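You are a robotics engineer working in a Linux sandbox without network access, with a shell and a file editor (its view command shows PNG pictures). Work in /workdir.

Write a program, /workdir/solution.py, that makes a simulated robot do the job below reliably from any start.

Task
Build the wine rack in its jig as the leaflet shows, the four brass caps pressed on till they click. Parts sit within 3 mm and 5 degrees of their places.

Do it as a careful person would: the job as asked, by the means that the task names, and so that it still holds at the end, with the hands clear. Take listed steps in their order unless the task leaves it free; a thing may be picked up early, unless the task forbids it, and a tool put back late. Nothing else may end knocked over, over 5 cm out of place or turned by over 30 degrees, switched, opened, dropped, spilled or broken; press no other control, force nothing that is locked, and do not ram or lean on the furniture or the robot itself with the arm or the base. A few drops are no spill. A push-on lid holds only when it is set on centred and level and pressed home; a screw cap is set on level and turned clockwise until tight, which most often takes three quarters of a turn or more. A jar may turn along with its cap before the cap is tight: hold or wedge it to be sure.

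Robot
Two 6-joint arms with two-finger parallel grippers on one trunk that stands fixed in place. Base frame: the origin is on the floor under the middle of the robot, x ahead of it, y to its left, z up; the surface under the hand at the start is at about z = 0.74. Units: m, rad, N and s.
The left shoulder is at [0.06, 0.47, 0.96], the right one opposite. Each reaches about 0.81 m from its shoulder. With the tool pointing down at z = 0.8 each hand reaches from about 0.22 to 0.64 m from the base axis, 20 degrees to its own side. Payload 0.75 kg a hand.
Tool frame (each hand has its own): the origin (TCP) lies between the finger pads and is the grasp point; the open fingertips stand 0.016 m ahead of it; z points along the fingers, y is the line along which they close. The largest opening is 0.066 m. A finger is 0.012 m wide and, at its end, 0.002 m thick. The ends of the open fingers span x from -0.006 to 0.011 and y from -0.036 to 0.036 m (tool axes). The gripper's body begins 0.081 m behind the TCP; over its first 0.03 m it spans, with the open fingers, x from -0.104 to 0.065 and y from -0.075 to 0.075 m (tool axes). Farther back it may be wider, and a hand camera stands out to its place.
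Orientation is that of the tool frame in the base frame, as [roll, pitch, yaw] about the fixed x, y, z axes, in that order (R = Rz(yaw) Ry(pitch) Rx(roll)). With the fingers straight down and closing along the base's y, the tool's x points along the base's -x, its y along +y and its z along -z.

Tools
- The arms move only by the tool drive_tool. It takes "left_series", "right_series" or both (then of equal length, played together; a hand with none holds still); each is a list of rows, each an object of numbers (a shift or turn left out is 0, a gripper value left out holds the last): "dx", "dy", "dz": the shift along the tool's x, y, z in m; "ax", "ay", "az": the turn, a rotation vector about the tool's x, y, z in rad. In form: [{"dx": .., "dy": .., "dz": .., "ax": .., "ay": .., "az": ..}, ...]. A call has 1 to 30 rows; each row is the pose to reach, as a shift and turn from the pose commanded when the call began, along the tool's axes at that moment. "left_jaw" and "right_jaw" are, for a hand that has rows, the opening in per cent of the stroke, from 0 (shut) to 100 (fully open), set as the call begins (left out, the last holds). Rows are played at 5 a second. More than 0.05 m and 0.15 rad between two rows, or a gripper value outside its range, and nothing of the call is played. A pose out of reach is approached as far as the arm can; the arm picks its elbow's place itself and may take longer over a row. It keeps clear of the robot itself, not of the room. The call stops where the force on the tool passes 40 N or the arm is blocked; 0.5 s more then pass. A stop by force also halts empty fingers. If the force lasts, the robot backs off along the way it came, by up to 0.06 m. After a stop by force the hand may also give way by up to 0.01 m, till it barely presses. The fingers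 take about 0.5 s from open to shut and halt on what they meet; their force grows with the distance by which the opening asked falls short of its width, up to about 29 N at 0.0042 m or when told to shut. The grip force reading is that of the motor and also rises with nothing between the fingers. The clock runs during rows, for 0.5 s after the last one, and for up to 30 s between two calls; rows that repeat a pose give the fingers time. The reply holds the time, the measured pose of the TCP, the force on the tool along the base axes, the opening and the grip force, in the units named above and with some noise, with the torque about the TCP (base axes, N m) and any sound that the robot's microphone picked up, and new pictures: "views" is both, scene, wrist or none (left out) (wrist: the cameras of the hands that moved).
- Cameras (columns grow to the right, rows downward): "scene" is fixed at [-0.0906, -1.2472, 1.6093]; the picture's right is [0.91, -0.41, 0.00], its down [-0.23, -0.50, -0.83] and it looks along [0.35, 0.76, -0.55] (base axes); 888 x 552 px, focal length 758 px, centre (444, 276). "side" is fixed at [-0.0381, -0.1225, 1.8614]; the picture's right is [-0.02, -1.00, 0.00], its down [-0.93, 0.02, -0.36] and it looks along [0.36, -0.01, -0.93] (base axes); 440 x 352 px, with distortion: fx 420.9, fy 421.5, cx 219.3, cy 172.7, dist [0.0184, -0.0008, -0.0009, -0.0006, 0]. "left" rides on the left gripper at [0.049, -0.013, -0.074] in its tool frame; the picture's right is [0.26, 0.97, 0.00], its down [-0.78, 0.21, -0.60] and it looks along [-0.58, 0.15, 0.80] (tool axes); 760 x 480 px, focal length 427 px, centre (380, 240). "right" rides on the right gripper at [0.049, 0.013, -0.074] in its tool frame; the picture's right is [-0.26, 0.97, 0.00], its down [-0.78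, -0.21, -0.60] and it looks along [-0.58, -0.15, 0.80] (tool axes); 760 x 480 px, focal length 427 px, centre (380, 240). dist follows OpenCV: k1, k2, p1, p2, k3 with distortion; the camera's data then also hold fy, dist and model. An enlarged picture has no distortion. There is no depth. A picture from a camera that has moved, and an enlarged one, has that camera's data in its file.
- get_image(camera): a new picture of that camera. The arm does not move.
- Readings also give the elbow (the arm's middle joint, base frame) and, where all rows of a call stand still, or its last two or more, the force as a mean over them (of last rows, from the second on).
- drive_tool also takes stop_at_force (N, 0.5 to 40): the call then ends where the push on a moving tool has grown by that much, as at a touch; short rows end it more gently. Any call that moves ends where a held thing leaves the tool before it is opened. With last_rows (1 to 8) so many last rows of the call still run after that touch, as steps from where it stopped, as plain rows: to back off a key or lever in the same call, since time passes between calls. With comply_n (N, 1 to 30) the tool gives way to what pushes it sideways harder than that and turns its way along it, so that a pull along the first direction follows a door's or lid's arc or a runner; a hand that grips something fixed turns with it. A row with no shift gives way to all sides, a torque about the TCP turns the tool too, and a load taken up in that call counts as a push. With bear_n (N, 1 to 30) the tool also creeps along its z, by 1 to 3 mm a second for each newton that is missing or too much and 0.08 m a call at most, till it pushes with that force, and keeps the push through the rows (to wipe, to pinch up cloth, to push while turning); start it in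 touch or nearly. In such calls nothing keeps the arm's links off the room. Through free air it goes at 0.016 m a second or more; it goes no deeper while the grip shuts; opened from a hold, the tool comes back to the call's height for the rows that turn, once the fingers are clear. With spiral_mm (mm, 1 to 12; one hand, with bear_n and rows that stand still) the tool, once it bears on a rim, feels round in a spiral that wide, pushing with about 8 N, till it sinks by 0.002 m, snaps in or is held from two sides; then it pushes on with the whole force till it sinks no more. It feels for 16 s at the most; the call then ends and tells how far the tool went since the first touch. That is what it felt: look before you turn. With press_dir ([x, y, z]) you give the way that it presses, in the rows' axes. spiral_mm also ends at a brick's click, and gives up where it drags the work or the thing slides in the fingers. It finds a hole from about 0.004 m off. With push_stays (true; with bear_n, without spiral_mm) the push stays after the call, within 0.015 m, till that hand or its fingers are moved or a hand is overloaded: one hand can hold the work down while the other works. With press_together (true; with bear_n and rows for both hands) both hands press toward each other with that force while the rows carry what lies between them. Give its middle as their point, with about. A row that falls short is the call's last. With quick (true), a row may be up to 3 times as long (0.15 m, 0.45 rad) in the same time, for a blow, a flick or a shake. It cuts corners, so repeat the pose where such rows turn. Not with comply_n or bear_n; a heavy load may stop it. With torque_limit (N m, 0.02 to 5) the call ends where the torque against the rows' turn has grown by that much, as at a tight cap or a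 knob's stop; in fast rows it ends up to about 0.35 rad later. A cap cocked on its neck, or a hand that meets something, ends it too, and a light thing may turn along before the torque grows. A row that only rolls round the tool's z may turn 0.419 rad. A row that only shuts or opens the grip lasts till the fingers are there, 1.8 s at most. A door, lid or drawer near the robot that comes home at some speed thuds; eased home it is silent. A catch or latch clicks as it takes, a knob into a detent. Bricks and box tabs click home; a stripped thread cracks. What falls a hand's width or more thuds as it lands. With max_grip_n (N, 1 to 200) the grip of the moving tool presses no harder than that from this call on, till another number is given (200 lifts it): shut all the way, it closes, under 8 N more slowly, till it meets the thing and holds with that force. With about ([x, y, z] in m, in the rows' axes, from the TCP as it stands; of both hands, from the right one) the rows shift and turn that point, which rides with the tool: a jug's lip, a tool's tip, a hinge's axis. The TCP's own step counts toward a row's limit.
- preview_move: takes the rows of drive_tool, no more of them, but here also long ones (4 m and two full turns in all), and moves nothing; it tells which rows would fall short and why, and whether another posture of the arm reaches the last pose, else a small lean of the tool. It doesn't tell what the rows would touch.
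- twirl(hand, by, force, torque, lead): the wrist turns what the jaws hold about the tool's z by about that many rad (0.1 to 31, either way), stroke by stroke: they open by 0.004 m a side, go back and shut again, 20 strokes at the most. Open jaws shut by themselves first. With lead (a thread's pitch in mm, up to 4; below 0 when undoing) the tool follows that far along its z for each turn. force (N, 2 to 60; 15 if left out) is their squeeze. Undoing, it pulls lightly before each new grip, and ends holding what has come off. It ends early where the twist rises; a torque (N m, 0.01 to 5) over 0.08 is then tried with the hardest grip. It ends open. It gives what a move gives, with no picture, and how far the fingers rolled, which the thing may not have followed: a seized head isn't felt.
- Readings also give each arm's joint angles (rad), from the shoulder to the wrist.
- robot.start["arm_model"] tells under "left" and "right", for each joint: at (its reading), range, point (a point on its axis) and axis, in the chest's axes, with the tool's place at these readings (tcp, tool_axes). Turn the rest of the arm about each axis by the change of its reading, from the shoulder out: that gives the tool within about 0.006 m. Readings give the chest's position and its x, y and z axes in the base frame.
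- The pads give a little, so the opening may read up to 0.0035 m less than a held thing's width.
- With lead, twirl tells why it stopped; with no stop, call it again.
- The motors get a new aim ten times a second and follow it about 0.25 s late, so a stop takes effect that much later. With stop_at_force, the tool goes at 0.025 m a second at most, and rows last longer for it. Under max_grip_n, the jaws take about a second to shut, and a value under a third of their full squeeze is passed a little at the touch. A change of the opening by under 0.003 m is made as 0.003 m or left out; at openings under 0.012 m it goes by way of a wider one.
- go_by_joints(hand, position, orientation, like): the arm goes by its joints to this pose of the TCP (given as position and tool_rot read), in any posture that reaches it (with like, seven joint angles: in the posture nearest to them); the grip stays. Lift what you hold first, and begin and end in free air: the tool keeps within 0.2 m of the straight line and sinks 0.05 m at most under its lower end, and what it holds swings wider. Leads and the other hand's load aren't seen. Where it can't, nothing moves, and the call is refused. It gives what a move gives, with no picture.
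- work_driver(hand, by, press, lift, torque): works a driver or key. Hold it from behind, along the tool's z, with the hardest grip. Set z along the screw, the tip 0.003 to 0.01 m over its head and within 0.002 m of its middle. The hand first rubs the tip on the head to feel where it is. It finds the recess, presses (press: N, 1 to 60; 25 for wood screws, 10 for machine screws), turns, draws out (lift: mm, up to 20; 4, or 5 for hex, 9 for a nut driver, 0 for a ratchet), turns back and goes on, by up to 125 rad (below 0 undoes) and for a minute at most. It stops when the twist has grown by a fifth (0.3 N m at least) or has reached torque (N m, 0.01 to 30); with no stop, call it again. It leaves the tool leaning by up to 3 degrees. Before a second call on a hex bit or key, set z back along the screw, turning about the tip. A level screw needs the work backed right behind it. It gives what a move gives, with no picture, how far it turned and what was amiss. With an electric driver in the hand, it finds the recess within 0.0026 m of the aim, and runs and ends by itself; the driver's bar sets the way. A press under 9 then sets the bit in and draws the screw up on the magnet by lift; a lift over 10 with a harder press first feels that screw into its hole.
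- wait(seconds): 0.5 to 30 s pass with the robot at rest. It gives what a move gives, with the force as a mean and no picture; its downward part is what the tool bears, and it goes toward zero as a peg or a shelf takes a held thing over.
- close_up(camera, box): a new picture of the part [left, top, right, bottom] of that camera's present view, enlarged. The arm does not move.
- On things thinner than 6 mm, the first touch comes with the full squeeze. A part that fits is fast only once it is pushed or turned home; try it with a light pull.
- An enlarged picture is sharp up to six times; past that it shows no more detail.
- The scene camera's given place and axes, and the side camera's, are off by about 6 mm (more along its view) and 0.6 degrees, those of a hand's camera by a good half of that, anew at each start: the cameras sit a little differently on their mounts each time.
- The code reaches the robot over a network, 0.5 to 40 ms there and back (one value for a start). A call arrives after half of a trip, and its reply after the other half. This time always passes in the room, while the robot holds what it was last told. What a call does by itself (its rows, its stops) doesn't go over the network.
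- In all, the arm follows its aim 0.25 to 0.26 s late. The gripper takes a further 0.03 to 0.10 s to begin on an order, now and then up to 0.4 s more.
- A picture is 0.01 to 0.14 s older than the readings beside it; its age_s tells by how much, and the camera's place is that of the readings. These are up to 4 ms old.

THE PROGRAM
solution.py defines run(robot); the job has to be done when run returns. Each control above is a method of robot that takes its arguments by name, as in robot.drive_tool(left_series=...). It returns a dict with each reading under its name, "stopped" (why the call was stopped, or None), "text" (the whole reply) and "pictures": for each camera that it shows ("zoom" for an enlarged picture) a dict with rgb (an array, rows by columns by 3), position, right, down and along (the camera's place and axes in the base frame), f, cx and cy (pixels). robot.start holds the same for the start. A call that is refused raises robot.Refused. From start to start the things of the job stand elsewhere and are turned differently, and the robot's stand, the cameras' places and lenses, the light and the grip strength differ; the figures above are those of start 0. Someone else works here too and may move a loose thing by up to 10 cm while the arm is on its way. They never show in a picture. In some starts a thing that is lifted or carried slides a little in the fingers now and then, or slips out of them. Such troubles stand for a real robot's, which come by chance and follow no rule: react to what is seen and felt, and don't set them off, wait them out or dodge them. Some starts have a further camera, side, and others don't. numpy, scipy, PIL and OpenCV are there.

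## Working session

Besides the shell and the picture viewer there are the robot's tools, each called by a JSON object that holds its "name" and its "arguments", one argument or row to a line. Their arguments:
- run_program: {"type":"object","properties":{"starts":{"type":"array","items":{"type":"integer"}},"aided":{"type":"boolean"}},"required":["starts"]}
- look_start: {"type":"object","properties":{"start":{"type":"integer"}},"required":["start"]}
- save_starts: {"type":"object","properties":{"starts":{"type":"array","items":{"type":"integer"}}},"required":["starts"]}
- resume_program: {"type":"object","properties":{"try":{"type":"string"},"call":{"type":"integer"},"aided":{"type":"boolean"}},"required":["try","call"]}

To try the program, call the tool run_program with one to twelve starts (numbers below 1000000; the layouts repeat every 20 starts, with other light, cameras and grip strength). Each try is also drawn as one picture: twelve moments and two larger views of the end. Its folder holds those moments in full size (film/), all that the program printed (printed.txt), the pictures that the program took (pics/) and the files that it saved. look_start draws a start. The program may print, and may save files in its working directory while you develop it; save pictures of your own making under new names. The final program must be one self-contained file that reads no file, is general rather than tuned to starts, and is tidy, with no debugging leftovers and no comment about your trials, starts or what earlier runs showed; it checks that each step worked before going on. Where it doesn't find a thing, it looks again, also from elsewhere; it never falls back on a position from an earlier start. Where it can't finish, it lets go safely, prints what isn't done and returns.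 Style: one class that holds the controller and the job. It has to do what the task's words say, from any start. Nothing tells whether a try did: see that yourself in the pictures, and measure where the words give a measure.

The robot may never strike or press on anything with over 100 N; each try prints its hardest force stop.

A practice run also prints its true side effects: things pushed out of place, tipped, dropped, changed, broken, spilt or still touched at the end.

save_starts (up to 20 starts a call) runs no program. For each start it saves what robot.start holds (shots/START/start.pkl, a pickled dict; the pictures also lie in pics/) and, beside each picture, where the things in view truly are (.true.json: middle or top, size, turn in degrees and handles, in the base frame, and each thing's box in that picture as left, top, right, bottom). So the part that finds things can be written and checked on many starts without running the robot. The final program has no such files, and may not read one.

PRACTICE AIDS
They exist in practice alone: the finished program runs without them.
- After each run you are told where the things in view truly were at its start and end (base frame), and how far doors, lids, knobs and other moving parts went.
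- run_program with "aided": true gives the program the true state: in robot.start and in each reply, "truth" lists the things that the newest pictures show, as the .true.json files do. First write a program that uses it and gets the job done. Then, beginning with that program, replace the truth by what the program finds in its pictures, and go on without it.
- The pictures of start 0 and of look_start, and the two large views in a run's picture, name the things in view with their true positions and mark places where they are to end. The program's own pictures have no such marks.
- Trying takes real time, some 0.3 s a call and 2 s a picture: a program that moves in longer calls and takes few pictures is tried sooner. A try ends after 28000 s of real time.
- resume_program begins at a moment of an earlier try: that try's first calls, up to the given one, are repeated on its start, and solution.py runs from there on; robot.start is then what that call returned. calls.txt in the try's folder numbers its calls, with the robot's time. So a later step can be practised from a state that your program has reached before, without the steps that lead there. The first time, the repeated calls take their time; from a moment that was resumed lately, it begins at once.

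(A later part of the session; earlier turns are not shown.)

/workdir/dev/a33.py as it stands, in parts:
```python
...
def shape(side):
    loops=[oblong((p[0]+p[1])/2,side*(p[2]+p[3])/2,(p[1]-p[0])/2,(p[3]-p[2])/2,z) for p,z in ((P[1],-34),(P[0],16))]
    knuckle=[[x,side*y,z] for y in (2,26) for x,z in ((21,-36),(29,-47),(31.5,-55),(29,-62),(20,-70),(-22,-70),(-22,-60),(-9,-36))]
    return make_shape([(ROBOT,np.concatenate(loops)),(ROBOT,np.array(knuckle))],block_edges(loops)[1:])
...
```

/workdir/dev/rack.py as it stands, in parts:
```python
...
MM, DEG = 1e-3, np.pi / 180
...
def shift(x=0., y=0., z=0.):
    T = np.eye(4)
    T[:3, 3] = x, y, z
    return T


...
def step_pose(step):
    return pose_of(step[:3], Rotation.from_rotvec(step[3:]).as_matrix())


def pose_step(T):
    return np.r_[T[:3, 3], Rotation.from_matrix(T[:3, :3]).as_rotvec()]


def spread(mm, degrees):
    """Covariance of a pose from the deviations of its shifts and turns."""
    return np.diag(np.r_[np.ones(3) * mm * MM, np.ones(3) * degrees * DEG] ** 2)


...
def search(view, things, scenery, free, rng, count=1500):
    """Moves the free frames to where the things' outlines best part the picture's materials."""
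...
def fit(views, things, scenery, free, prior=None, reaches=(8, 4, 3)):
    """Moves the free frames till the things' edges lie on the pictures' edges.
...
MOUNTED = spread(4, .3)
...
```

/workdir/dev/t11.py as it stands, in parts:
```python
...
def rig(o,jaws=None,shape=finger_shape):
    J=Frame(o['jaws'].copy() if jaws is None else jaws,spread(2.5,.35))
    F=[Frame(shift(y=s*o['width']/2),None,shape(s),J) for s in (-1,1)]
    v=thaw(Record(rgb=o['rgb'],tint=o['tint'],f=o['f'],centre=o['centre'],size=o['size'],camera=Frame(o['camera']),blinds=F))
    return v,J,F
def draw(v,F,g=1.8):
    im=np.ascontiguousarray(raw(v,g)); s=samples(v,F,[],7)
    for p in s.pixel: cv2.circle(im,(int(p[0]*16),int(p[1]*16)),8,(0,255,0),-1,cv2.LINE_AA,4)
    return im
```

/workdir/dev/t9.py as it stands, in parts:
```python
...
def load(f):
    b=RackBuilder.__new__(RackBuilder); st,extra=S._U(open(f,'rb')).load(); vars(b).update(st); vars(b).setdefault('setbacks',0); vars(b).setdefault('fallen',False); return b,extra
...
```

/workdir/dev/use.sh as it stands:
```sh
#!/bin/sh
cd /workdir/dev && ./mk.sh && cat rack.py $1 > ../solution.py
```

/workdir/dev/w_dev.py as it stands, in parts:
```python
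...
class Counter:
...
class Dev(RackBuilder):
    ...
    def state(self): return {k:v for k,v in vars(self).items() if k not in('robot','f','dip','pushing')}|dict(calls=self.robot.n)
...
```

```bash
cd /workdir/dev; cat t9.py t10.py; ./use.sh w_dev.py; python3 - <<'E'
from t9 import *
import glob,re
for f in sorted(glob.glob('../runs/023_start36/state*.pkl'),key=lambda s:int(re.findall(r'state(\d+)',s)[0])):
    d=load(f)
    d=d[0] if isinstance(d,tuple) else d
    print(f[-14:],[ (np.round(pose_step(a.jaws.pose)[:3]/MM,1).tolist(),np.round(pose_step(a.jaws.pose)[3:]/DEG,2).tolist()) for a in d.arms])
E
```

```text
import sys,pickle,time,os
sys.path.insert(0,'..')
from solution import *
import solution as S
np.set_printoptions(suppress=True,linewidth=200)
def load(f):
    b=RackBuilder.__new__(RackBuilder); st,extra=S._U(open(f,'rb')).load(); vars(b).update(st); vars(b).setdefault('setbacks',0); vars(b).setdefault('fallen',False); return b,extra
def held_case(f):
    b,_=load(f); b.lost=[]; m=b.plan(); arm,part=m.arm,m.part
    arm.q=b.joints_for(arm,lifted(part.kind,part.pose@m.grip))[0]; arm.width=HANDLING[part.kind].width; b.pose_arm(arm)
    b.loose.remove(part); part.pose=inverse(m.grip); part.parent=arm.grip; arm.grip.pose=shift(); arm.held=part
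    h=HANDLING[part.kind]; t=m.target
    st=t.pose@h.turns@m.grip; turned=h.turns[b.stance_costs(arm,h,st,b.obstacles(),8).argmin()]
    goal=b.joints_for(arm,shift(z=t.depth+.025)@t.pose@turned@m.grip)[0]
    return b,arm,goal
CASES=[('15',541),('15',593),('15',687),('5',637),('16',844),('17',549)]
if __name__=='__main__':
  for s,n in CASES:
    b,arm,goal=held_case('../runs/019_start%s/state%d.pkl'%(s,n))
    T=world(arm.jaws); print(s,n,arm.name,mm(T[:3,3]),'z',T[:3,2].round(2),'x',T[:3,0].round(2))
    for name,d in(('up',lambda k:shift(z=k)@T),('back',lambda k:T@shift(z=-k))):
        q=b.joints_for(arm,np.array([d(k) for k in np.arange(0,.2,.025)]))[0]
        print('  ',name,mm(b.room(arm,q,arm.width,b.obstacles(),arm.held)))
    t=time.process_time(); p=b.route(arm,goal,arm.width); print('  route',None if p is None else len(p),round(time.process_time()-t,2))
from t9 import *
def obs(run,n):
    b,(views,part,th)=load('../runs/%s/obs%d.pkl'%(run,n))
    for v in views: thaw(v)
    b.lost=getattr(b,'lost',[])
    return b,views,part,th
def thaw(v):
    v.rgb=cv2.imdecode(v.rgb,1).astype(np.float32); v.chance=materials(cv2.resize(v.rgb,None,fx=.5,fy=.5,interpolation=cv2.INTER_AREA),v.tint); return v
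def raw(v,g=1): return np.clip(v.rgb[...,::-1]*g,0,255).astype(np.uint8)
6/state289.pkl [([-1.0, -0.5, -1.6], [-1.75, 0.22, -1.39]), ([-0.6, -1.7, -2.8], [2.28, -0.1, 1.32])]
6/state321.pkl [([-1.0, -0.5, -1.6], [-1.75, 0.22, -1.39]), ([0.6, -2.5, -5.5], [0.4, -0.9, -1.02])]
6/state356.pkl [([0.5, 0.2, -4.9], [-0.09, -0.61, 0.74]), ([0.6, -2.5, -5.5], [0.4, -0.9, -1.02])]
6/state393.pkl [([-0.8, -0.5, -1.8], [-1.59, 0.23, -1.31]), ([0.6, -2.5, -5.5], [0.4, -0.9, -1.02])]
6/state424.pkl [([0.3, 0.3, -4.2], [-0.04, -0.6, 0.74]), ([0.6, -2.5, -5.5], [0.4, -0.9, -1.02])]
6/state463.pkl [([-0.9, -0.5, -1.8], [-1.57, 0.25, -1.27]), ([0.6, -2.5, -5.5], [0.4, -0.9, -1.02])]
6/state496.pkl [([1.5, -0.6, -7.6], [0.12, -0.58, 0.38]), ([0.6, -2.5, -5.5], [0.4, -0.9, -1.02])]
6/state529.pkl [([1.6, -0.6, -7.8], [0.12, -0.59, 0.4]), ([0.6, -2.5, -5.5], [0.4, -0.9, -1.02])]
6/state564.pkl [([1.7, -0.6, -8.0], [0.14, -0.6, 0.42]), ([0.6, -2.5, -5.5], [0.4, -0.9, -1.02])]
6/state573.pkl [([1.7, -0.7, -8.2], [0.18, -0.63, 0.45]), ([0.6, -2.5, -5.5], [0.4, -0.9, -1.02])]
6/state629.pkl [([-0.9, -0.5, -1.8], [-1.67, 0.23, -1.34]), ([-0.6, -1.7, -3.0], [2.25, -0.03, 1.3])]
6/state660.pkl [([0.3, 0.3, -4.2], [-0.03, -0.61, 0.76]), ([-0.6, -1.7, -3.0], [2.25, -0.03, 1.3])]
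6/state692.pkl [([0.2, 0.3, -4.2], [0.0, -0.64, 0.83]), ([-0.6, -1.7, -3.0], [2.25, -0.03, 1.3])]
6/state712.pkl [([-0.9, -0.5, -1.6], [-1.52, 0.25, -1.25]), ([-0.6, -1.7, -3.0], [2.25, -0.03, 1.3])]
6/state743.pkl [([0.5, 0.2, -4.8], [-0.12, -0.62, 0.74]), ([-0.6, -1.7, -3.0], [2.25, -0.03, 1.3])]
6/state773.pkl [([0.5, 0.2, -4.8], [-0.12, -0.62, 0.74]), ([0.7, -2.4, -5.7], [0.39, -0.94, -1.03])]
6/state806.pkl [([0.4, 0.2, -4.7], [-0.03, -0.64, 0.8]), ([0.7, -2.4, -5.7], [0.39, -0.94, -1.03])]
6/state833.pkl [([0.4, 0.2, -4.7], [-0.03, -0.64, 0.8]), ([-0.7, -1.8, -2.9], [2.1, -0.05, 1.21])]
6/state910.pkl [([-0.9, -0.5, -1.8], [-1.67, 0.22, -1.35]), ([-0.6, -1.7, -3.0], [2.28, -0.03, 1.32])]
6/state913.pkl [([-0.9, -0.5, -1.8], [-1.67, 0.22, -1.35]), ([0.7, -2.4, -5.6], [0.42, -0.91, -0.98])]
6/state942.pkl [([-0.9, -0.5, -1.8], [-1.67, 0.22, -1.35]), ([0.6, -2.5, -5.7], [0.39, -0.94, -1.06])]
6/state992.pkl [([-0.9, -0.5, -1.8], [-1.73, 0.22, -1.37]), ([-0.6, -1.7, -2.9], [2.23, -0.03, 1.28])]
/state1022.pkl [([-0.9, -0.5, -1.8], [-1.73, 0.22, -1.37]), ([0.7, -2.5, -5.7], [0.48, -0.92, -0.98])]
/state1060.pkl [([-0.9, -0.5, -1.8], [-1.73, 0.22, -1.37]), ([0.6, -2.5, -5.5], [0.41, -0.94, -0.97])]
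/state1101.pkl [([0.9, -0.2, -5.9], [0.07, -0.48, 0.49]), ([0.6, -2.5, -5.5], [0.41, -0.94, -0.97])]
/state1143.pkl [([0.9, -0.2, -5.9], [0.07, -0.48, 0.49]), ([0.5, -2.5, -5.4], [0.39, -0.95, -1.03])]
```

```bash
cd /workdir/dev; cat t11.py; ls *.py; grep -n -B1 -A22 'FINGER' src/b_shapes.py | head -80
```

```text
from t10 import *
def rig(o,jaws=None,shape=finger_shape):
    J=Frame(o['jaws'].copy() if jaws is None else jaws,spread(2.5,.35))
    F=[Frame(shift(y=s*o['width']/2),None,shape(s),J) for s in (-1,1)]
    v=thaw(Record(rgb=o['rgb'],tint=o['tint'],f=o['f'],centre=o['centre'],size=o['size'],camera=Frame(o['camera']),blinds=F))
    return v,J,F
def draw(v,F,g=1.8):
    im=np.ascontiguousarray(raw(v,g)); s=samples(v,F,[],7)
    for p in s.pixel: cv2.circle(im,(int(p[0]*16),int(p[1]*16)),8,(0,255,0),-1,cv2.LINE_AA,4)
    return im
a1.py
a10.py
a11.py
a12.py
a13.py
a14.py
a15.py
a16.py
a17.py
a18.py
a19.py
a2.py
a20.py
a21.py
a22.py
a23.py
a24.py
a25.py
a26.py
a27.py
a28.py
a29.py
a3.py
a30.py
a31.py
a32.py
a33.py
a34.py
a35.py
a36.py
a37.py
a38.py
a39.py
a4.py
a5.py
a6.py
a7.py
a8.py
a9.py
dims.py
ed.py
geo.py
kin.py
lg.py
mont.py
om.py
plot.py
rack.py
sv.py
t1.py
t10.py
t11.py
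t2.py
t3.py
t4.py
t5.py
t6.py
t7.py
t8.py
t9.py
tr.py
u.py
v1.py
v2.py
w_dev.py
w_id.py
w_survey.py
w_x.py
9-# A finger's cross-section at its root and at its tip: middle x and y, half widths, z.
10:FINGER = ((.65, 14.5, 18.85, 9.55, -34), (4.7, .9, 5, .9, 16))
11-
12-
13-def box(lo, hi):
14-    return np.array([[x, y, z] for x in (lo[0], hi[0]) for y in (lo[1], hi[1]) for z in (lo[2], hi[2])], float)
15-
16-
17-def skin(corners, gap):
18-    """Points about gap apart over the faces of a six-sided block whose corners are ordered as by box."""
19-    corners = np.reshape(corners, (2, 2, 2, 3))
20-    lengths = [np.linalg.norm(np.diff(corners, axis=k), axis=-1).max() for k in range(3)]
21-    shares = [np.linspace(0, 1, int(length / gap) + 2) for length in lengths]
22-    points = np.einsum('ai,bj,ck,ijkn->abcn', *[np.c_[1 - s, s] for s in shares], corners)
23-    outside = np.ones(points.shape[:3], bool)
24-    outside[1:-1, 1:-1, 1:-1] = False
25-    return points[outside]
26-
27-
28-def oblong(x, y, hx, hy, z):
29-    return np.array([[x - hx, y - hy, z], [x + hx, y - hy, z], [x + hx, y + hy, z], [x - hx, y + hy, z]], float)
30-
31-
32-def ring(radius, z, x=0, y=0, n=24):
--
154-    """A finger in the tool's axes, the pad at its tip on the plane y = 0."""
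155:    loops = [oblong(x, side * y, hx, hy, z) for x, y, hx, hy, z in FINGER]
156-    profile = ((20, -36), (29, -47), (31.5, -55), (29, -62), (20, -70), (-22, -70), (-24, -55), (-19, -36))
157-    knuckle = [[x, side * y, z] for y in (4, 30) for x, z in profile]
158-    return make_shape([(ROBOT, np.concatenate(loops)), (ROBOT, np.array(knuckle))], block_edges(loops)[1:])
159-
160-
161-SHAPES = dict(jig=jig_shape(), holder=holder_shape(), post=post_shape(), cap=cap_shape(),
162-              rail=bar_shape(OAK, (1, 1, 1), True), cross=bar_shape(OAK, (-1, 1, -1), True),
163-              middle=bar_shape(DARK, (-1, 1, -1), False), key=bar_shape(DARK, (-1, -1, -1), False))
164-BARS = ('rail', 'cross', 'middle', 'key')
165-PALM = (((-27, -75, -110), (27, 75, -79)), ((-30, -30, -200), (30, 30, -110)),
166-        ((-106, -24, -138), (-30, 24, -78)), ((27, -26, -98), (65, 26, -66)))
167-
168-
169-def body(kind, pose, cov=None, parent=None):
170-    return Frame(pose, cov, SHAPES[kind], parent, kind)
171-
172-
173-def box_distance(points, lo, hi):
174-    x, y, z = [np.abs(points[..., k] - (lo[k] + hi[k]) / 2) - (hi[k] - lo[k]) / 2 for k in range(3)]
175-    outside = np.sqrt(np.maximum(x, 0) ** 2 + np.maximum(y, 0) ** 2 + np.maximum(z, 0) ** 2)
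176-    return outside + np.minimum(np.maximum(np.maximum(x, y), z), 0)
177-
```

```bash
cd /workdir/dev; cat src/c_vision.py | sed -n 1,235p
```

```text
# ---------------------------------------------------------------- matching models to pictures

# Each material's tone against the table's: mean, deviation and correlations of brightness, red and blue.
COLOURS = {TABLE: ((-.09, 0, .01), (.25, .032, .047), (0, 0, -.35)),
           PLY: ((.46, .32, -.22), (.18, .027, .05), (-.35, .25, -.65)),
           OAK: ((0, .4, -.1), (.32, .04, .07), (-.08, .6, -.45)),
           DARK: ((-.64, .3, .09), (.32, .06, .09), (0, .7, -.13)),
           STOP: ((-.11, .76, -.33), (.28, .08, .14), (-.4, .6, -.7)),
           BRASS: ((-.2, .33, -.63), (.42, .07, .17), (.2, .6, -.1)),
           ROBOT: ((-.66, .14, .22), (.35, .06, .09), (-.4, .35, -.7)),
           BEECH: ((.55, .33, -.13), (.25, .04, .06), (-.4, .3, -.6)),
           CARD: ((.6, .15, .2), (.3, .05, .08), (0, 0, -.4))}
TONE_LO, TONE_HI, TONE_STEPS = np.array([-1.8, -.4, -1.3]), np.array([1.6, 1.2, .7]), 64


def colour_table():
    grid = np.stack(np.meshgrid(*np.linspace(TONE_LO, TONE_HI, TONE_STEPS).T, indexing='ij'), -1)
    likelihoods = []
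    for mean, deviation, (a, b, c) in COLOURS.values():
        cov = np.outer(deviation, deviation) * [[1, a, b], [a, 1, c], [b, c, 1]]
        distance = ((grid - mean) @ np.linalg.inv(cov) * (grid - mean)).sum(-1)
        likelihoods.append((1 + distance / 6) ** -4.5 / np.sqrt(np.linalg.det(cov)))
    likelihoods = np.stack(likelihoods, -1)
    return (likelihoods / (likelihoods.sum(-1, keepdims=True) + 2)).astype(np.float32)


COLOUR_TABLE = colour_table()


def tone(rgb):
    c = np.log(rgb + 8)
    return np.stack([c.mean(-1), c[..., 0] - c[..., 1], c[..., 2] - c[..., 1]], -1)


def materials(rgb, tint):
    """The probability of each material for each colour."""
    k = np.round((tone(rgb) - tint - TONE_LO) / (TONE_HI - TONE_LO) * (TONE_STEPS - 1))
    k = np.clip(k, 0, TONE_STEPS - 1).astype(int)
    return COLOUR_TABLE[k[..., 0], k[..., 1], k[..., 2]]


def table_tone(rgb):
    """The tone of the green table, which tells a camera's brightness and colour cast."""
    tones = tone(cv2.resize(rgb, None, fx=.2, fy=.2, interpolation=cv2.INTER_AREA)).reshape(-1, 3)
    tones = tones[tones[:, 0] > min(3.7, np.median(tones[:, 0]))]
    green = -tones[:, 1] - .4 * tones[:, 2]
    tint = np.median(tones[green > np.percentile(green, 96)], 0)
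    for _ in range(4):
        tint = np.median(tones[np.linalg.norm((tones - tint) / [.6, .07, .12], axis=1) < 1], 0)
    return tint


def camera_pose(picture):
    axes = np.array([picture[name] for name in ('right', 'down', 'along')]).T
    return pose_of(picture['position'], Rotation.from_matrix(axes).as_matrix())


def lens_of(picture, camera):
    return Record(camera=camera, f=picture['f'], centre=np.array([picture['cx'], picture['cy']]) - .5,
                  size=np.array(picture['rgb'].shape[1::-1]))


def project(view, points):
    """Pixels and depths of points in the world."""
    p = carry(inverse(world(view.camera)), points)
    return p[..., :2] / np.maximum(p[..., 2:], 1e-4) * view.f + view.centre, p[..., 2]


def enter(planes, origin, directions):
    """How far along each ray it enters a convex solid."""
    rate = planes[:, :3] @ directions.T
    with np.errstate(divide='ignore', invalid='ignore'):
        t = -(planes[:, :3] @ origin + planes[:, 3])[:, None] / rate
    first, last = np.where(rate < 0, t, -np.inf).max(0), np.where(rate >= 0, t, np.inf).min(0)
    return np.where((first < last) & (first > 0), first, np.inf)


def cast(view, pixels, scenery):
    """Depth, material and index in the scenery of what each pixel should show."""
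    C = world(view.camera)
    directions = np.c_[(pixels - view.centre) / view.f, np.ones(len(pixels))] @ C[:3, :3].T
    depth, material, owner = np.full(len(pixels), np.inf), np.full(len(pixels), TABLE), np.full(len(pixels), -1)
    for k, thing in enumerate(scenery + view.blinds):
        back, shape = inverse(world(thing)), thing.shape
        origin, local = carry(back, C[:3, 3]), directions @ back[:3, :3].T
        within = box_distance(origin, shape.lo, shape.hi) <= 0
        near = np.flatnonzero(within | (enter(shape.bounds, origin, local) < depth))
        for stuff, planes in shape.pieces if len(near) else ():
            t = enter(planes, origin, local[near])
            hit = t < depth[near]
            depth[near[hit]], material[near[hit]], owner[near[hit]] = t[hit], stuff, k
    return depth, material, owner


def outline(view, thing, gap):
    """Points about gap pixels apart on the edges that face the camera: place, pixel, depth and direction."""
    shape, T = thing.shape, world(thing)
    eye = carry(inverse(T), world(view.camera)[:3, 3])
    faces = (unit(eye - shape.edges[:, :1]) * shape.edges[:, 2:]).sum(-1)
    sharp = (shape.edges[:, 2] * shape.edges[:, 3]).sum(1) < .73
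    facing = ((faces.max(1) > .02) & (sharp | (faces.min(1) < .02)))[shape.edge]
    points, along = shape.points[facing], shape.along[facing]
    for r0, z0, r1, z1 in shape.cones:
        cosine = (r0 + (r1 - r0) / (z1 - z0) * (eye[2] - z0)) / np.hypot(*eye[:2])
        for side in (-1, 1) if abs(cosine) < 1 else ():
            angle = np.arctan2(eye[1], eye[0]) + side * np.arccos(cosine)
            low, high = [np.array([r * np.cos(angle), r * np.sin(angle), z]) for r, z in ((r0, z0), (r1, z1))]
            line = np.linspace(low, high, int((z1 - z0) / MM) + 2)[1:-1]
            points, along = np.r_[points, line], np.r_[along, np.tile(unit(high - low), (len(line), 1))]
    pixel, depth = project(view, carry(T, points))
    run = project(view, carry(T, points + along * MM))[0] - pixel
    use = np.flatnonzero((depth > .02) & (pixel > 3).all(1) & (pixel < view.size - 4).all(1))
    use = use[np.diff(np.cumsum(np.linalg.norm(run[use], axis=1)) // gap, prepend=-1) > 0]
    return points[use], pixel[use], depth[use], unit(run[use])


def samples(view, things, scenery, gap=7):
    """The things' edge points that should show, with their normal in the picture and the materials beside them."""
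    found = [outline(view, thing, gap) for thing in things]
    point, pixel, depth, run = [np.concatenate(column) for column in zip(*found)]
    thing = np.repeat(np.arange(len(things)), [len(row[0]) for row in found])
    normal = np.c_[-run[:, 1], run[:, 0]]
    hit, material, owner = [a.reshape(3, -1) for a in
                            cast(view, np.r_[pixel, pixel - 2 * normal, pixel + 2 * normal], scenery)]
    own = owner[1:] == np.array([(scenery + view.blinds).index(each) for each in things])[thing]
    use = (hit[0] > depth - 1.1 * MM) & (own | (hit[1:] > depth - 3 * MM - 12 * depth / view.f)).all(0)
    return Record(point=point[use], pixel=pixel[use], normal=normal[use], thing=thing[use],
                  sides=material[1:, use].T)


def jacobian(view, seen, things, free):
    """How each sample's pixel moves with steps of the free frames: samples x 2 x parameters."""
    C, riding = world(view.camera), chain(view.camera)
    J = np.zeros((len(seen.point), 2, 6 * len(free)))
    for k in np.unique(seen.thing):
        use, carrying = seen.thing == k, chain(things[k])
        places = carry(world(things[k]), seen.point[use])
        p = carry(inverse(C), places)
        lens = view.f / p[:, 2, None, None] * (C[:3, :2].T - (p[:, :2] / p[:, 2:])[:, :, None] * C[:3, 2])
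        for i, frame in enumerate(free):
            sign = (frame in carrying) - (frame in riding)
            if sign:
                T = world(frame)
                local = sign * lens @ T[:3, :3]
                J[use, :, 6 * i:6 * i + 6] = np.dstack([local, np.cross(carry(inverse(T), places)[:, None], local)])
    return J


def find_edges(view, seen, reach):
    """The three likeliest edges of the picture along each sample's normal: offsets, scores and contrasts."""
    at = seen.pixel[:, None] + np.arange(-reach - 3, reach + 4)[:, None] * seen.normal[:, None]
    run = seen.normal[:, None, ::-1] * [1, -1]
    profile = np.mean([cv2.remap(view.rgb, (at + k * run).astype(np.float32), None, cv2.INTER_LINEAR,
                                 borderMode=cv2.BORDER_REPLICATE) for k in range(-2, 3)], 0)
    tones, rows, n = tone(profile), np.arange(len(profile)), 2 * reach + 1
    strength = np.linalg.norm((tones[:, 3:-1] - tones[:, 1:-3]) * [1, 2, 1], axis=2)
    peak = (strength[:, 1:-1] >= strength[:, :-2]) & (strength[:, 1:-1] > strength[:, 2:])
    chance = materials((profile[:, 1:] + profile[:, :-1]) / 2, view.tint)
    a, b = chance[rows, :, seen.sides[:, 0]], chance[rows, :, seen.sides[:, 1]]
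    suits = np.where(seen.sides[:, :1] == seen.sides[:, 1:], .5 * np.minimum(a[:, :n], a[:, 5:]),
                     .9 * np.clip(a[:, :n] - a[:, 5:] + b[:, 5:] - b[:, :n], 0, 1))
    contrast = peak * np.clip((strength[:, 1:-1] - .03) / .15, 0, 1)
    score = contrast * (.1 + suits)
    best, rows = np.argsort(-score, 1)[:, :3], rows[:, None]
    slope = ((profile[:, 3:-1] - profile[:, 1:-3]) ** 2).sum(2)
    before, on, after = [slope[rows, best + k] for k in range(3)]
    return best - reach + 1.3 * (after - before) / (before + on + after + 1e-6), score[rows, best], contrast[rows, best]


def search(view, things, scenery, free, rng, count=1500):
    """Moves the free frames to where the things' outlines best part the picture's materials."""
    seen = samples(view, things, scenery, 9)
    use = rng.permutation(np.flatnonzero(seen.sides[:, 0] != seen.sides[:, 1]))[:350]
    if len(use) < 10:
        return
    root = np.linalg.cholesky(block_diag(*[frame.cov for frame in free]))
    J = (jacobian(view, seen, things, free)[use] @ root).reshape(-1, len(root)).astype(np.float32)
    metric = J.T @ J / len(use)
    steps = rng.normal(size=(count, len(root)))
    for scale in np.geomspace(max(np.sqrt(np.trace(metric)) / 4, 3), 2.5, 5):
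        chance = np.pad(cv2.GaussianBlur(view.chance, (0, 0), scale / 3), ((1, 1), (1, 1), (0, 0)))
        height, width, depth = chance.shape
        at = (seen.pixel[use] + (steps.astype(np.float32) @ J.T).reshape(len(steps), -1, 2)) / 2 + 1.25
        score = -.004 * (steps ** 2).sum(1)
        for side in (-1, 1):
            cell = np.clip(at + side * scale / 2 * seen.normal[use], 0, [width - 1, height - 1]).astype(int)
            k = (cell[..., 1] * width + cell[..., 0]) * depth
            score += side * (chance.take(k + seen.sides[use, 1]) - chance.take(k + seen.sides[use, 0])).mean(1) / 2
        order = np.argsort(-score)
        jitter = np.linalg.cholesky(np.linalg.inv(metric / (.45 * scale) ** 2 + 3 * np.eye(len(root))))
        parents = order[(rng.random(count // 2) ** 2 * count / 25).astype(int)]
        steps = np.r_[steps[order[:1]], steps[parents] + rng.normal(size=(count // 2, len(root))) @ jitter.T]
    for frame, step in zip(free, (root @ steps[0]).reshape(-1, 6)):
        frame.pose = frame.pose @ step_pose(step)


def fit(views, things, scenery, free, prior=None, reaches=(8, 4, 3)):
    """Moves the free frames till the things' edges lie on the pictures' edges.

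    Gives the frames' covariances and, by view and thing, how many edge points should show, how many do,
    and how many lie on a crisp edge of whatever colours.
    """
    prior = [frame.pose for frame in free] if prior is None else prior
    known = information = block_diag(*[np.linalg.inv(frame.cov) for frame in free])
    due = found = crisp = np.zeros((len(views), len(things)))
    for reach in reaches:
        rows = []
        for k, view in enumerate(views):
            seen = samples(view, things, scenery)
            if len(seen.point):
                rows.append((np.einsum('ij,ijk->ik', seen.normal, jacobian(view, seen, things, free)),
                             *find_edges(view, seen, reach), seen.thing + k * len(things)))
        if not rows:
            break
        J, offset, score, contrast, tally = [np.concatenate(column) for column in zip(*rows)]
        moved = np.concatenate([pose_step(inverse(pose) @ frame.pose) for pose, frame in zip(prior, free)])
        step = np.zeros(len(moved))
        for width in np.geomspace(.7 * reach, max(.8, reach / 5), 8):
            weight = score * np.exp(-.5 * ((offset - (J @ step)[:, None]) / width) ** 2)
            weight /= weight.sum(1, keepdims=True) + .2
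            variance = max(width, 1.3) ** 2
            information = (J.T * weight.sum(1) / variance) @ J + known
            step = np.linalg.solve(information, J.T @ (weight * offset).sum(1) / variance - known @ moved)
        for frame, own in zip(free, step.reshape(-1, 6)):
            frame.pose = frame.pose @ step_pose(own)
        hits = (contrast * (np.abs(offset - (J @ step)[:, None]) < 1.3)).max(1)
        due, found, crisp = [np.bincount(tally, w, due.size).reshape(due.shape) for w in (None, weight.sum(1), hits)]
    cov = np.linalg.inv(information)
    return Record(due=due, found=found, crisp=crisp, support=found.sum() / max(due.sum(), 1),
                  cov={frame: cov[6 * i:6 * i + 6, 6 * i:6 * i + 6] for i, frame in enumerate(free)})


def align_along(view, bar, scenery):
    """Slides a lying bar along itself to where its ends and notches show best."""
    start, tries = bar.pose, []
```

```bash
cd /workdir/dev; ls -lt *.pkl | head -5; for f in a36.py a37.py a38.py a39.py; do echo "== $f"; cat $f; done
```

```text
-rw-r--r-- 1 agent agent   364675 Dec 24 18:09 flip.pkl
-rw-r--r-- 1 agent agent 51437885 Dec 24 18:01 fingers.pkl
-rw-r--r-- 1 agent agent    40116 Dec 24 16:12 a23.pkl
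-rw-r--r-- 1 agent agent  1142232 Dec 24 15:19 lead019.pkl
-rw-r--r-- 1 agent agent   120731 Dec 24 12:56 prep10.pkl
== a36.py
from t9 import *
b,_=load('../runs/021_start19/state127.pkl')
caps=[p for p in b.loose if p.kind=='cap']; c=max(caps,key=lambda c:c.pose[0,3]); h=HANDLING['cap']; arm=b.arms[1]
rng=np.random.default_rng(0)
N=40000
tr=rng.uniform([-np.pi,2*MM,-58*DEG,-25*DEG],[np.pi,6*MM,45*DEG,25*DEG],(N,4))
grips=turn(2,tr[:,0])@np.array([grip_pose('cap',0,*r[1:]) for r in tr])
for x,y in((220,-20),(227,-12),(235,-12),(240,-20),(248,-9),(235,20),(235,200),(235,170)):
    c.pose=shift(x*MM,y*MM,TABLE_Z); arm=b.arms[y<100]
    out=[]
    for obs in([b.table],b.scene_at(0,c)):
        v=b.stance_costs(arm,h,c.pose@grips,obs,2); k=v.argmin()
        out.append('%d ok, %.1f %s q%s'%(np.isfinite(v).sum(),v[k],(tr[k]/[DEG,MM,DEG,DEG]).round(),b.joints_for(arm,c.pose@grips[k])[0].round(1)) if v[k]<np.inf else 'none')
    print(x,y,round(np.linalg.norm((arm.base.pose-c.pose)[:2,3])/MM),out,b.skewed_grip(c,obs)[1].min().round(1))
== a37.py
from t10 import *
b,views=load('../runs/021_start36/views245.pkl'); [thaw(v) for v in views]; b.fallen=True
t=time.process_time(); b.survey(views); print('survey %.1f'%(time.process_time()-t),[k for k in HANDLING if b.lacking(k)])
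p=b.loose[-1]; print(p.kind,p.pose.round(3))
def show(m):
    if m is None or m.cost==np.inf: return print('none')
    print(m.part.kind,m.arm.name,round(m.cost,1),'from',mm(m.part.pose[:3,3]),'to',mm(m.target.pose[:3,3]),'up',m.target.pose[:3,2].round(2),'tool z',(m.target.pose@m.grip)[:3,2].round(2),'grip',mm((m.grip@PAD)[:3,3]))
t=time.process_time(); show(b.plan()); print('%.1f'%(time.process_time()-t))
for k in range(1,4):
    p.pose=shift(*p.pose[:2,3])@turn(2,99*DEG)@HANDLING[p.kind].rests[k]; t=time.process_time(); show(b.detour(p,SEATS[4])); print('%.1f'%(time.process_time()-t))
== a38.py
from t10 import *
b,views=load('../runs/021_start36/views245.pkl'); [thaw(v) for v in views]; b.fallen=True
b.survey(views); p=b.loose[-1]; S.Dev.save(b.__class__ and type('X',(),{'state':lambda s:{k:v for k,v in vars(b).items()}})(),'flip.pkl')
now=b.scene_at(4,p); spots=b.free_spots(p,now); print(len(spots),sorted({round(s[0,3]/MM) for s in spots}))
spots=np.r_[spots,spots@turn(2,np.pi)]
h,drops=b.tipping(p,np.pi,spots)
print('taking',b.site_costs(h,p.pose,now).min((1,2)))
for k in range(0,len(spots),max(1,len(spots)//24)):
    print(mm(spots[k][:2,3]),drops[k][:3,2].round(1),[b.site_costs(h,drops[k],o).min().round(1) for o in((),[b.table],now)])
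== a39.py
from t10 import *
import glob,re
rng=np.random.default_rng(int(sys.argv[1]))
for run in sorted(glob.glob('../runs/021_start*'))[int(sys.argv[1])::2]:
    if '36' in run: continue
    plans=[(int(m[1]),int(m[2])) for m in re.finditer(r'^(\d+) \d+ PLAN (\d+)',open(run+'/dbg.txt').read(),re.M)]
    for k in (11,13,14,15):
        n=[n for n,kk in plans if kk==k][0]; b,_=load(run+'/state%d.pkl'%n); b.ground[:,[0,-1]]=False
        kind=SEATS[k].kind; p=[p for p in b.loose if p.kind==kind][0]; r=rng.integers(1,4)
        p.pose=shift(*p.pose[:2,3])@turn(2,np.arctan2(p.pose[1,0],p.pose[0,0]))@HANDLING[kind].rests[r]
        t=time.process_time(); m=b.detour(p,SEATS[k])
        print(run[-7:],k,r,mm(p.pose[:2,3]),'none' if m.cost==np.inf else '%s %.1f to %s tool %s'%(m.arm.name,m.cost,mm(m.target.pose[:2,3]),(m.target.pose@m.grip)[:3,2].round(1)),'%.0fs'%(time.process_time()-t),flush=True)
```

```bash
cd /workdir/dev; cat > a40.py <<'E'
from t11 import *
import collections
O=pickle.load(open('fingers.pkl','rb'))
print(type(O),len(O)); o=O[0] if isinstance(O,list) else None
print({k:(v if np.size(v)<4 else np.shape(v)) for k,v in o.items()})
print(collections.Counter((o['run'][-11:],o['arm']) for o in O))
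print(collections.Counter(round(o['width']/MM) for o in O))
E
python3 a40.py
```

```text
<class 'list'> 478
{'run': '020_start18', 'arm': 'right', 'width': 0.032, 'rgb': (88277,), 'tint': array([ 4.1624336 , -0.04416466, -0.3418374 ], dtype=float32), 'f': 426.8, 'centre': array([379.5, 239.5]), 'size': array([760, 480]), 'camera': (4, 4), 'jaws': (4, 4)}
Counter({('021_start23', 'right'): 12, ('020_start18', 'right'): 11, ('020_start18', 'left'): 11, ('020_start21', 'right'): 11, ('020_start21', 'left'): 11, ('020_start24', 'right'): 11, ('020_start25', 'right'): 11, ('020_start26', 'right'): 11, ('020_start26', 'left'): 11, ('020_start31', 'right'): 11, ('020_start32', 'right'): 11, ('020_start32', 'left'): 11, ('020_start33', 'right'): 11, ('020_start35', 'right'): 11, ('020_start36', 'left'): 11, ('020_start37', 'left'): 11, ('021_start19', 'right'): 11, ('021_start19', 'left'): 11, ('021_start22', 'right'): 11, ('021_start22', 'left'): 11, ('021_start23', 'left'): 11, ('021_start27', 'right'): 11, ('021_start27', 'left'): 11, ('021_start28', 'right'): 11, ('021_start29', 'right'): 11, ('021_start30', 'left'): 11, ('021_start33', 'right'): 11, ('021_start34', 'right'): 11, ('021_start34', 'left'): 11, ('021_start36', 'left'): 11, ('021_start38', 'right'): 11, ('021_start39', 'right'): 11, ('021_start39', 'left'): 11, ('020_start24', 'left'): 10, ('020_start35', 'left'): 10, ('021_start28', 'left'): 10, ('021_start30', 'right'): 10, ('020_start36', 'right'): 9, ('021_start36', 'right'): 9, ('020_start25', 'left'): 8, ('020_start31', 'left'): 8, ('020_start33', 'left'): 8, ('020_start37', 'right'): 8, ('021_start29', 'left'): 8, ('021_start33', 'left'): 8, ('021_start38', 'left'): 8})
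Counter({66: 230, 30: 144, 32: 58, 29: 29, 33: 16, 0: 1})
```

```bash
cd /workdir/dev; cat > a40.py <<'E'
from t11 import *
import collections
O=pickle.load(open('fingers.pkl','rb'))
rng=np.random.default_rng(0)
G=collections.defaultdict(list)
for o in O:
    if o['width']>.01: G[o['run'][-11:],o['arm']].append(o)
R={}
for key in sorted(G):
    for o in G[key]:
        best=None
        v,J,F=rig(o)
        for k in range(3):
            J.pose,J.cov=shift(),MOUNTED; search(v,F,[],[J],rng); r=fit([v],F,[],[J],[shift()],(10,6,4))
            if best is None or r.support>best[0]: best=(r.support,J.pose,r.cov[J])
        o['fit']=best
    wide=np.array([pose_step(o['fit'][1]) for o in G[key] if o['width']>.05])/([MM]*3+[DEG]*3)
    nar=np.array([pose_step(o['fit'][1]) for o in G[key] if o['width']<.05])/([MM]*3+[DEG]*3)
    print(key[0][-7:],key[1][0],'wide',np.median(wide,0).round(1),'sd z %.1f'%wide[:,2].std(),'narrow',np.median(nar,0).round(1),'z',nar[:,2].round(1),flush=True)
pickle.dump(O,open('fingers.pkl','wb'))
E
time python3 a40.py
```

```text
start18 l wide [-2.3 -0.  -0.2 -0.6  0.1  0.2] sd z 0.0 narrow [-2.3 -0.  -0.3 -0.6  0.2  0. ] z [-0.3 -6.2  0.5  0.4 -0.3 -0.3]
start18 r wide [-3.1 -2.8  3.2  0.5 -0.1  0.3] sd z 0.1 narrow [-3.1 -2.7  3.2  0.5 -0.1  0.4] z [3.2 3.9 3.4 3.1 3.1 3. ]
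start21 l wide [-0.2 -0.6 -3.3  0.1 -0.2  0.2] sd z 0.1 narrow [-0.3 -0.6 -3.3 -0.1 -0.2 -0.1] z [-3.6 -4.  -3.9 -2.9 -3.  -3.1]
start21 r wide [-0.6  0.8 -0.6 -0.1 -0.2 -0.1] sd z 0.0 narrow [-0.6  0.8 -0.8  0.  -0.3  0.1] z [-0.7 -0.2 -0.8 -0.1 -1.2 -1.1]
start24 l wide [-3.6  1.7  1.7 -0.5  0.  -0.1] sd z 0.0 narrow [-3.6  1.8  1.7 -0.5  0.1 -0.2] z [ 1.8 -5.   1.2  1.7  1.7]
start24 r wide [-1.  -2.1  4.4  0.1  0.2  0.2] sd z 0.0 narrow [-1.  -2.1  4.1  0.2  0.2  0.4] z [ 3.7  4.2  4.3 -1.7  4.   4.3]
start25 l wide [ 1.5  0.9 -4.  -0.4 -0.1  0. ] sd z 0.1 narrow [ 1.4  0.9 -4.1 -0.4 -0.1 -0.1] z [-3.8 -4.1 -4.6]
start25 r wide [ 0.7  1.9  3.5  0.1  0.2 -0.1] sd z 0.0 narrow [0.7 1.9 3.4 0.2 0.2 0.1] z [ 3.7  3.2  3.7 -0.   3.4  3.4]
start26 l wide [ 2.2 -1.7 -1.3  0.2  0.  -0. ] sd z 0.1 narrow [ 2.1 -1.7 -1.2  0.1 -0.  -0.2] z [-1.1 -1.4 -1.  -1.2 -1.2 -1.1]
start26 r wide [-2.7  1.9 -0.2  0.1 -0.  -0.1] sd z 0.0 narrow [-2.7  1.9 -0.2  0.1  0.   0.2] z [-0.8  0.   0.  -8.8 -0.1 -0.3]
start31 l wide [ 1.1 -1.7 -1.1 -0.  -0.1 -0.2] sd z 0.1 narrow [ 1.1 -1.7 -1.4 -0.2 -0.2 -0.3] z [-1.4 -1.5 -1. ]
start31 r wide [-3.5 -0.8  3.3  0.1 -0.  -0.1] sd z 0.0 narrow [-3.6 -0.8  3.3  0.2  0.   0.2] z [ 3.3 -3.7  3.5  3.8 -3.8  3.3]
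start32 l wide [-1.5 -1.9 -0.5 -0.1 -0.1 -0.2] sd z 0.1 narrow [-1.7 -1.8 -0.1 -0.1 -0.1 -0.3] z [-0.8 -0.3  0.5  0.   0.2 -0.2]
start32 r wide [-2.  -2.6  5.2  0.1 -0.1 -0.1] sd z 0.1 narrow [-1.9 -2.6  4.8  0.1 -0.2  0.1] z [-1.   4.7  4.7  5.1  4.9  4.8]
start33 l wide [ 3.3  3.5  8.2 -0.1 -0.2 -0.1] sd z 0.1 narrow [ 3.2  3.6  8.3 -0.  -0.2 -0.2] z [8.3 3.5 8.7]
start33 r wide [ 0.7 -1.7  2.1  0.   0.   0.1] sd z 0.1 narrow [ 0.6 -1.7  2.3  0.1 -0.   0.3] z [-4.1  2.3  2.3  2.3 -3.7  2.6]
start35 l wide [ 1.5  3.3 -2.8 -0.4  0.1  0.7] sd z 0.0 narrow [ 1.3  3.3 -2.4 -0.5  0.   0.4] z [-2.4 -7.7 -2.4 -2.4 -2.4]
start35 r wide [-2.6 -5.1  4.8  0.1  0.1 -0.2] sd z 0.0 narrow [-2.7 -5.1  4.8  0.1  0.   0. ] z [0.7 5.  4.7 5.  0.8 4.9]
start36 l wide [-0.8  0.4 -1.8  0.1  0.1 -0.4] sd z 0.0 narrow [-1.   0.5 -1.6  0.1  0.1 -0.5] z [-1.  -1.2 -1.4 -2.2 -2.1 -1.9]
start36 r wide [-0.5 -2.7 -3.1  0.3 -0.1  0.2] sd z 0.0 narrow [-0.7 -2.8 -2.9  0.2 -0.1  0.2] z [-3.3 -3.1 -2.5 -2.7]
start37 l wide [ 2.5 -1.2 -4.1 -0.1 -0.1  0. ] sd z 0.1 narrow [ 2.3 -1.2 -3.8 -0.3 -0.  -0.2] z [-3.5 -4.6 -4.3 -3.7 -3.5 -3.9]
start37 r wide [-4.   0.8  7.4 -0.3  0.2 -0. ] sd z 0.1 narrow [-4.   0.9  7.  -0.3  0.3  0.2] z [7.  6.7 8. ]
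start19 l wide [-3.4  0.8  1.9 -0.3 -0.   0.1] sd z 0.0 narrow [-3.4  0.8  1.9 -0.2 -0.  -0.2] z [ 2.1 -4.4  2.5 -5.4  1.7  2.4]
start19 r wide [  5.7   2.8 -12.1   0.2  -0.1   0.1] sd z 0.0 narrow [  5.5   2.8 -11.8   0.4  -0.3   0.3] z [-11.7 -11.8 -11.8   3.6 -11.9 -12.1]
start22 l wide [ 3.2  0.4 -0.2 -0.5 -0.4 -0.1] sd z 0.1 narrow [ 3.1  0.5 -0.  -0.5 -0.4 -0.1] z [ 0.3 -0.1  0.2  0.  -0.1 -0.5]
start22 r wide [-1.7  2.   4.7  0.   0.1  0.1] sd z 0.0 narrow [-1.7  2.   4.6  0.1  0.1  0.3] z [ 4.3  4.3  4.8 -3.4  5.2  5. ]
start23 l wide [ 3.1 -1.4 -5.1  0.  -0.1 -0.3] sd z 0.0 narrow [ 3.  -1.4 -5.1 -0.  -0.1 -0.5] z [-5.4 -5.3 -5.4 -4.9 -4.8 -4.9]
start23 r wide [-6.  -0.6  8.   0.1 -0.  -0.3] sd z 0.0 narrow [-6.  -0.6  7.8  0.2  0.   0. ] z [8.  1.  7.7 0.3 8.1 8.2]
start27 l wide [-0.1 -3.1  0.9 -0.2  0.1 -0.2] sd z 0.1 narrow [-0.1 -3.1  0.8 -0.2  0.1 -0.3] z [1.5 0.6 1.1 0.3 0.4 1.3]
start27 r wide [-3.2 -2.1 -4.8  0.2 -0.1  0.3] sd z 0.0 narrow [-3.2 -2.1 -5.   0.3 -0.1  0.5] z [-10.3  -4.4  -4.5  -4.6  -5.3  -5.3]
start28 l wide [-1.7  0.2  2.2 -0.1 -0.   0. ] sd z 0.1 narrow [-2.   0.3  2.7 -0.2 -0.  -0.2] z [2.4 2.1 2.8 2.7 3. ]
start28 r wide [-1.7  0.8  2.4  0.  -0.1  0. ] sd z 0.0 narrow [-1.8  0.9  2.6  0.1 -0.1  0.2] z [ 2.1  2.4  2.7 -4.6  2.8  3. ]
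start29 l wide [-2.4  2.9 -2.3  0.  -0.3 -0.3] sd z 0.1 narrow [-2.5  2.9 -2.2 -0.1 -0.3 -0.5] z [-2.2 -2.2 -2. ]
start29 r wide [-6.9 -2.1  1.1  0.4 -0.2 -0.1] sd z 0.0 narrow [-7.  -2.1  1.1  0.3 -0.2  0.2] z [-4.6  1.   1.2 -4.6  1.2  1.4]
start30 l wide [ 2.  -4.1  1.3  0.4 -0.1 -0.3] sd z 0.0 narrow [ 2.  -4.1  1.4  0.3 -0.1 -0.5] z [1.5 1.4 1.5 1.4 1.1 1.5]
start30 r wide [ 0.2 -1.2 -3.1 -0.  -0.2 -0.1] sd z 0.0 narrow [ 0.1 -1.1 -3.1  0.1 -0.2  0.2] z [-3.1 -3.1 -2.8 -3.1 -9.2]
start33 l wide [ 3.3  3.5  8.1 -0.1 -0.2 -0.1] sd z 0.1 narrow [ 3.2  3.6  8.4 -0.  -0.1 -0.2] z [8.4 3.4 8.7]
start33 r wide [ 0.7 -1.7  2.1  0.1  0.   0.1] sd z 0.1 narrow [ 0.6 -1.7  0.7  0.1 -0.   0.3] z [-0.8  2.1 -4.2  2.3 -4.   2.4]
start34 l wide [3.4 3.4 2.9 0.1 0.  0.1] sd z 0.0 narrow [ 3.3  3.4  3.1 -0.  -0.  -0.1] z [3.3 3.  3.3 3.2 2.8 2.7]
start34 r wide [-4.6 -2.7  3.4  0.1 -0.1  0.3] sd z 0.0 narrow [-4.7 -2.7  3.5  0.2 -0.2  0.4] z [3.5 3.3 3.6 3.8 4.1 3.4]
start36 l wide [-0.8  0.4 -1.8  0.1  0.1 -0.3] sd z 0.0 narrow [-0.8  0.4 -1.9  0.1  0.1 -0.5] z [-1.1 -7.2 -1.5 -1.9 -2.2 -1.9]
start36 r wide [-0.5 -2.7 -3.1  0.3 -0.   0.2] sd z 0.0 narrow [-0.6 -2.7 -3.2  0.2 -0.1  0.3] z [-3.3 -3.1 -2.5 -8.3]
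start38 l wide [ 1.1 -1.7 -0.  -0.5 -0.1  0.1] sd z 0.1 narrow [ 1.2 -1.8 -0.5 -0.6 -0.2 -0.1] z [ 0.1 -0.8 -0.5]
start38 r wide [ 2.2  0.5 -2.4 -0.  -0.1 -0.2] sd z 0.0 narrow [ 2.3  0.6 -2.7  0.1 -0.2  0.1] z [ -2.6  -3.   -1.4 -10.2  -2.7  -2.5]
start39 l wide [-3.7  2.1  2.8 -0.1 -0.3 -0.4] sd z 0.1 narrow [-3.7  2.1  2.7  0.  -0.3 -0.5] z [ 2.8 -3.   3.  -3.   3.   2.6]
start39 r wide [-3.6  0.9 -2.3  0.1  0.1  0.4] sd z 0.0 narrow [-3.7  0.9 -2.3  0.1  0.1  0.5] z [-2.2 -2.4 -2.5 -2.5 -2.  -2.2]
real	2m1.363s
user	3m59.264s
sys	0m0.603s
```

```bash
cd /workdir/dev; cat > a41.py <<'E'
from t11 import *
import collections
O=pickle.load(open('fingers.pkl','rb'))
G=collections.defaultdict(list)
for o in O:
    if o['width']>.01: G[o['run'][-11:],o['arm']].append(o)
ims=[];W=collections.defaultdict(list)
for key in sorted(G):
    ref=np.median([pose_step(o['fit'][1]) for o in G[key] if o['width']>.05],0)
    for o in G[key]:
        if o['width']<.05:
            d=(pose_step(o['fit'][1])-ref)/MM
            W[round(o['width']/MM)].append(d[2])
            if abs(d[2])>3:
                v,J,F=rig(o,step_pose(ref)); J.cov=spread(.3,.05); r=fit([v],F,[],[J],[step_pose(ref)],(10,6,4))
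                print(key,round(o['width']/MM,1),d[:3].round(1),'sup %.2f tracked %.2f'%(o['fit'][0],r.support),((pose_step(J.pose)-ref)/MM)[:3].round(1))
                v,J,F=rig(o,step_pose(ref)); ims.append(draw(v,F)[100:400,200:600])
for w in W: print(w,len(W[w]),np.percentile(W[w],[0,10,50,90,100]).round(1))
cv2.imwrite('m1.png',np.vstack([np.hstack(ims[0:4]),np.hstack(ims[8:12])]))
E
time python3 a41.py
```

```text
('020_start18', 'left') 30.3 [ 2.2 -1.7 -6. ] sup 0.50 tracked 0.53 [-0.1  0.   0.1]
('020_start24', 'left') 30.0 [ 2.6 -1.7 -6.7] sup 0.56 tracked 0.60 [ 0.   0.  -0.2]
('020_start24', 'right') 30.0 [ 2.1  1.5 -6.1] sup 0.49 tracked 0.46 [-0.  -0.1 -0.1]
('020_start25', 'right') 32.5 [-0.2  0.1 -3.5] sup 0.40 tracked 0.59 [-0.  -0.  -0.1]
('020_start26', 'right') 30.0 [ 3.1  1.8 -8.5] sup 0.46 tracked 0.49 [-0.  -0.  -0.1]
('020_start31', 'right') 32.0 [ 2.5  1.7 -7. ] sup 0.53 tracked 0.55 [-0.  -0.  -0.1]
('020_start31', 'right') 29.9 [ 2.6  1.6 -7.1] sup 0.49 tracked 0.51 [-0.  -0.  -0.1]
('020_start32', 'right') 32.0 [ 2.1  1.6 -6.2] sup 0.53 tracked 0.54 [-0.  -0.  -0.1]
('020_start33', 'left') 30.0 [ 1.5 -1.3 -4.7] sup 0.58 tracked 0.57 [-0.1  0.1  0.1]
('020_start33', 'right') 32.1 [ 2.   1.6 -6.2] sup 0.56 tracked 0.55 [-0.1 -0.  -0. ]
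('020_start33', 'right') 30.0 [ 2.   1.5 -5.8] sup 0.53 tracked 0.52 [-0.1 -0.   0.1]
('020_start35', 'left') 30.0 [ 1.7 -1.4 -5. ] sup 0.59 tracked 0.60 [-0.1  0.   0. ]
('020_start35', 'right') 32.0 [ 1.4  1.2 -4. ] sup 0.58 tracked 0.60 [-0.  -0.  -0.1]
('020_start35', 'right') 29.9 [ 1.3  1.1 -4. ] sup 0.53 tracked 0.52 [-0.  -0.  -0.1]
('021_start19', 'left') 30.3 [ 2.3 -1.6 -6.3] sup 0.55 tracked 0.61 [-0.1  0.1  0.1]
('021_start19', 'left') 30.0 [ 2.7 -1.7 -7.3] sup 0.48 tracked 0.53 [ 0.   0.  -0.2]
('021_start19', 'right') 30.0 [-7.6  3.4 15.7] sup 0.29 tracked 0.46 [ 0.   0.  -0.1]
('021_start22', 'right') 30.0 [ 2.8  1.8 -8.1] sup 0.48 tracked 0.51 [-0.1 -0.1 -0. ]
('021_start23', 'right') 32.3 [ 2.6  1.8 -7. ] sup 0.54 tracked 0.59 [-0. -0. -0.]
('021_start23', 'right') 29.9 [ 2.9  1.7 -7.7] sup 0.46 tracked 0.47 [-0.  -0.  -0.1]
('021_start27', 'right') 32.0 [ 2.2  1.6 -5.5] sup 0.57 tracked 0.60 [-0.  -0.  -0.1]
('021_start28', 'right') 30.0 [ 2.5  1.7 -7. ] sup 0.52 tracked 0.51 [-0.1 -0.1  0.1]
('021_start29', 'right') 32.0 [ 2.2  1.6 -5.7] sup 0.54 tracked 0.54 [-0.  -0.  -0.2]
('021_start29', 'right') 30.0 [ 2.2  1.4 -5.7] sup 0.48 tracked 0.51 [-0.1 -0.1  0. ]
('021_start30', 'right') 30.0 [ 2.2  1.7 -6.1] sup 0.56 tracked 0.59 [ 0.  0. -0.]
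('021_start33', 'left') 30.0 [ 1.6 -1.3 -4.6] sup 0.58 tracked 0.57 [-0.1  0.1  0.1]
('021_start33', 'right') 32.3 [ 2.1  1.7 -6.3] sup 0.55 tracked 0.55 [-0.   0.  -0.1]
('021_start33', 'right') 30.0 [ 2.   1.6 -6.1] sup 0.52 tracked 0.51 [-0.1 -0.   0. ]
('021_start36', 'left') 30.1 [ 1.9 -1.5 -5.3] sup 0.55 tracked 0.58 [-0.1  0.1  0.1]
('021_start36', 'right') 30.1 [ 1.9  1.5 -5.2] sup 0.48 tracked 0.50 [-0.1 -0.1  0.1]
('021_start38', 'right') 30.0 [ 2.6  1.9 -7.7] sup 0.53 tracked 0.50 [ 0.1  0.  -0.2]
('021_start39', 'left') 30.1 [ 2.1 -1.6 -5.9] sup 0.50 tracked 0.52 [-0.1  0.  -0. ]
('021_start39', 'left') 30.0 [ 2.1 -1.5 -5.8] sup 0.47 tracked 0.48 [-0.  -0.  -0.1]
30 144 [-8.5 -5.8  0.1  0.6 15.7]
32 58 [-7.  -5.6 -0.1  0.3  0.7]
29 29 [-0.6 -0.4  0.1  0.6  1. ]
33 16 [-0.1 -0.1  0.2  0.5  0.9]
real	0m3.366s
user	0m2.955s
sys	0m0.587s
```

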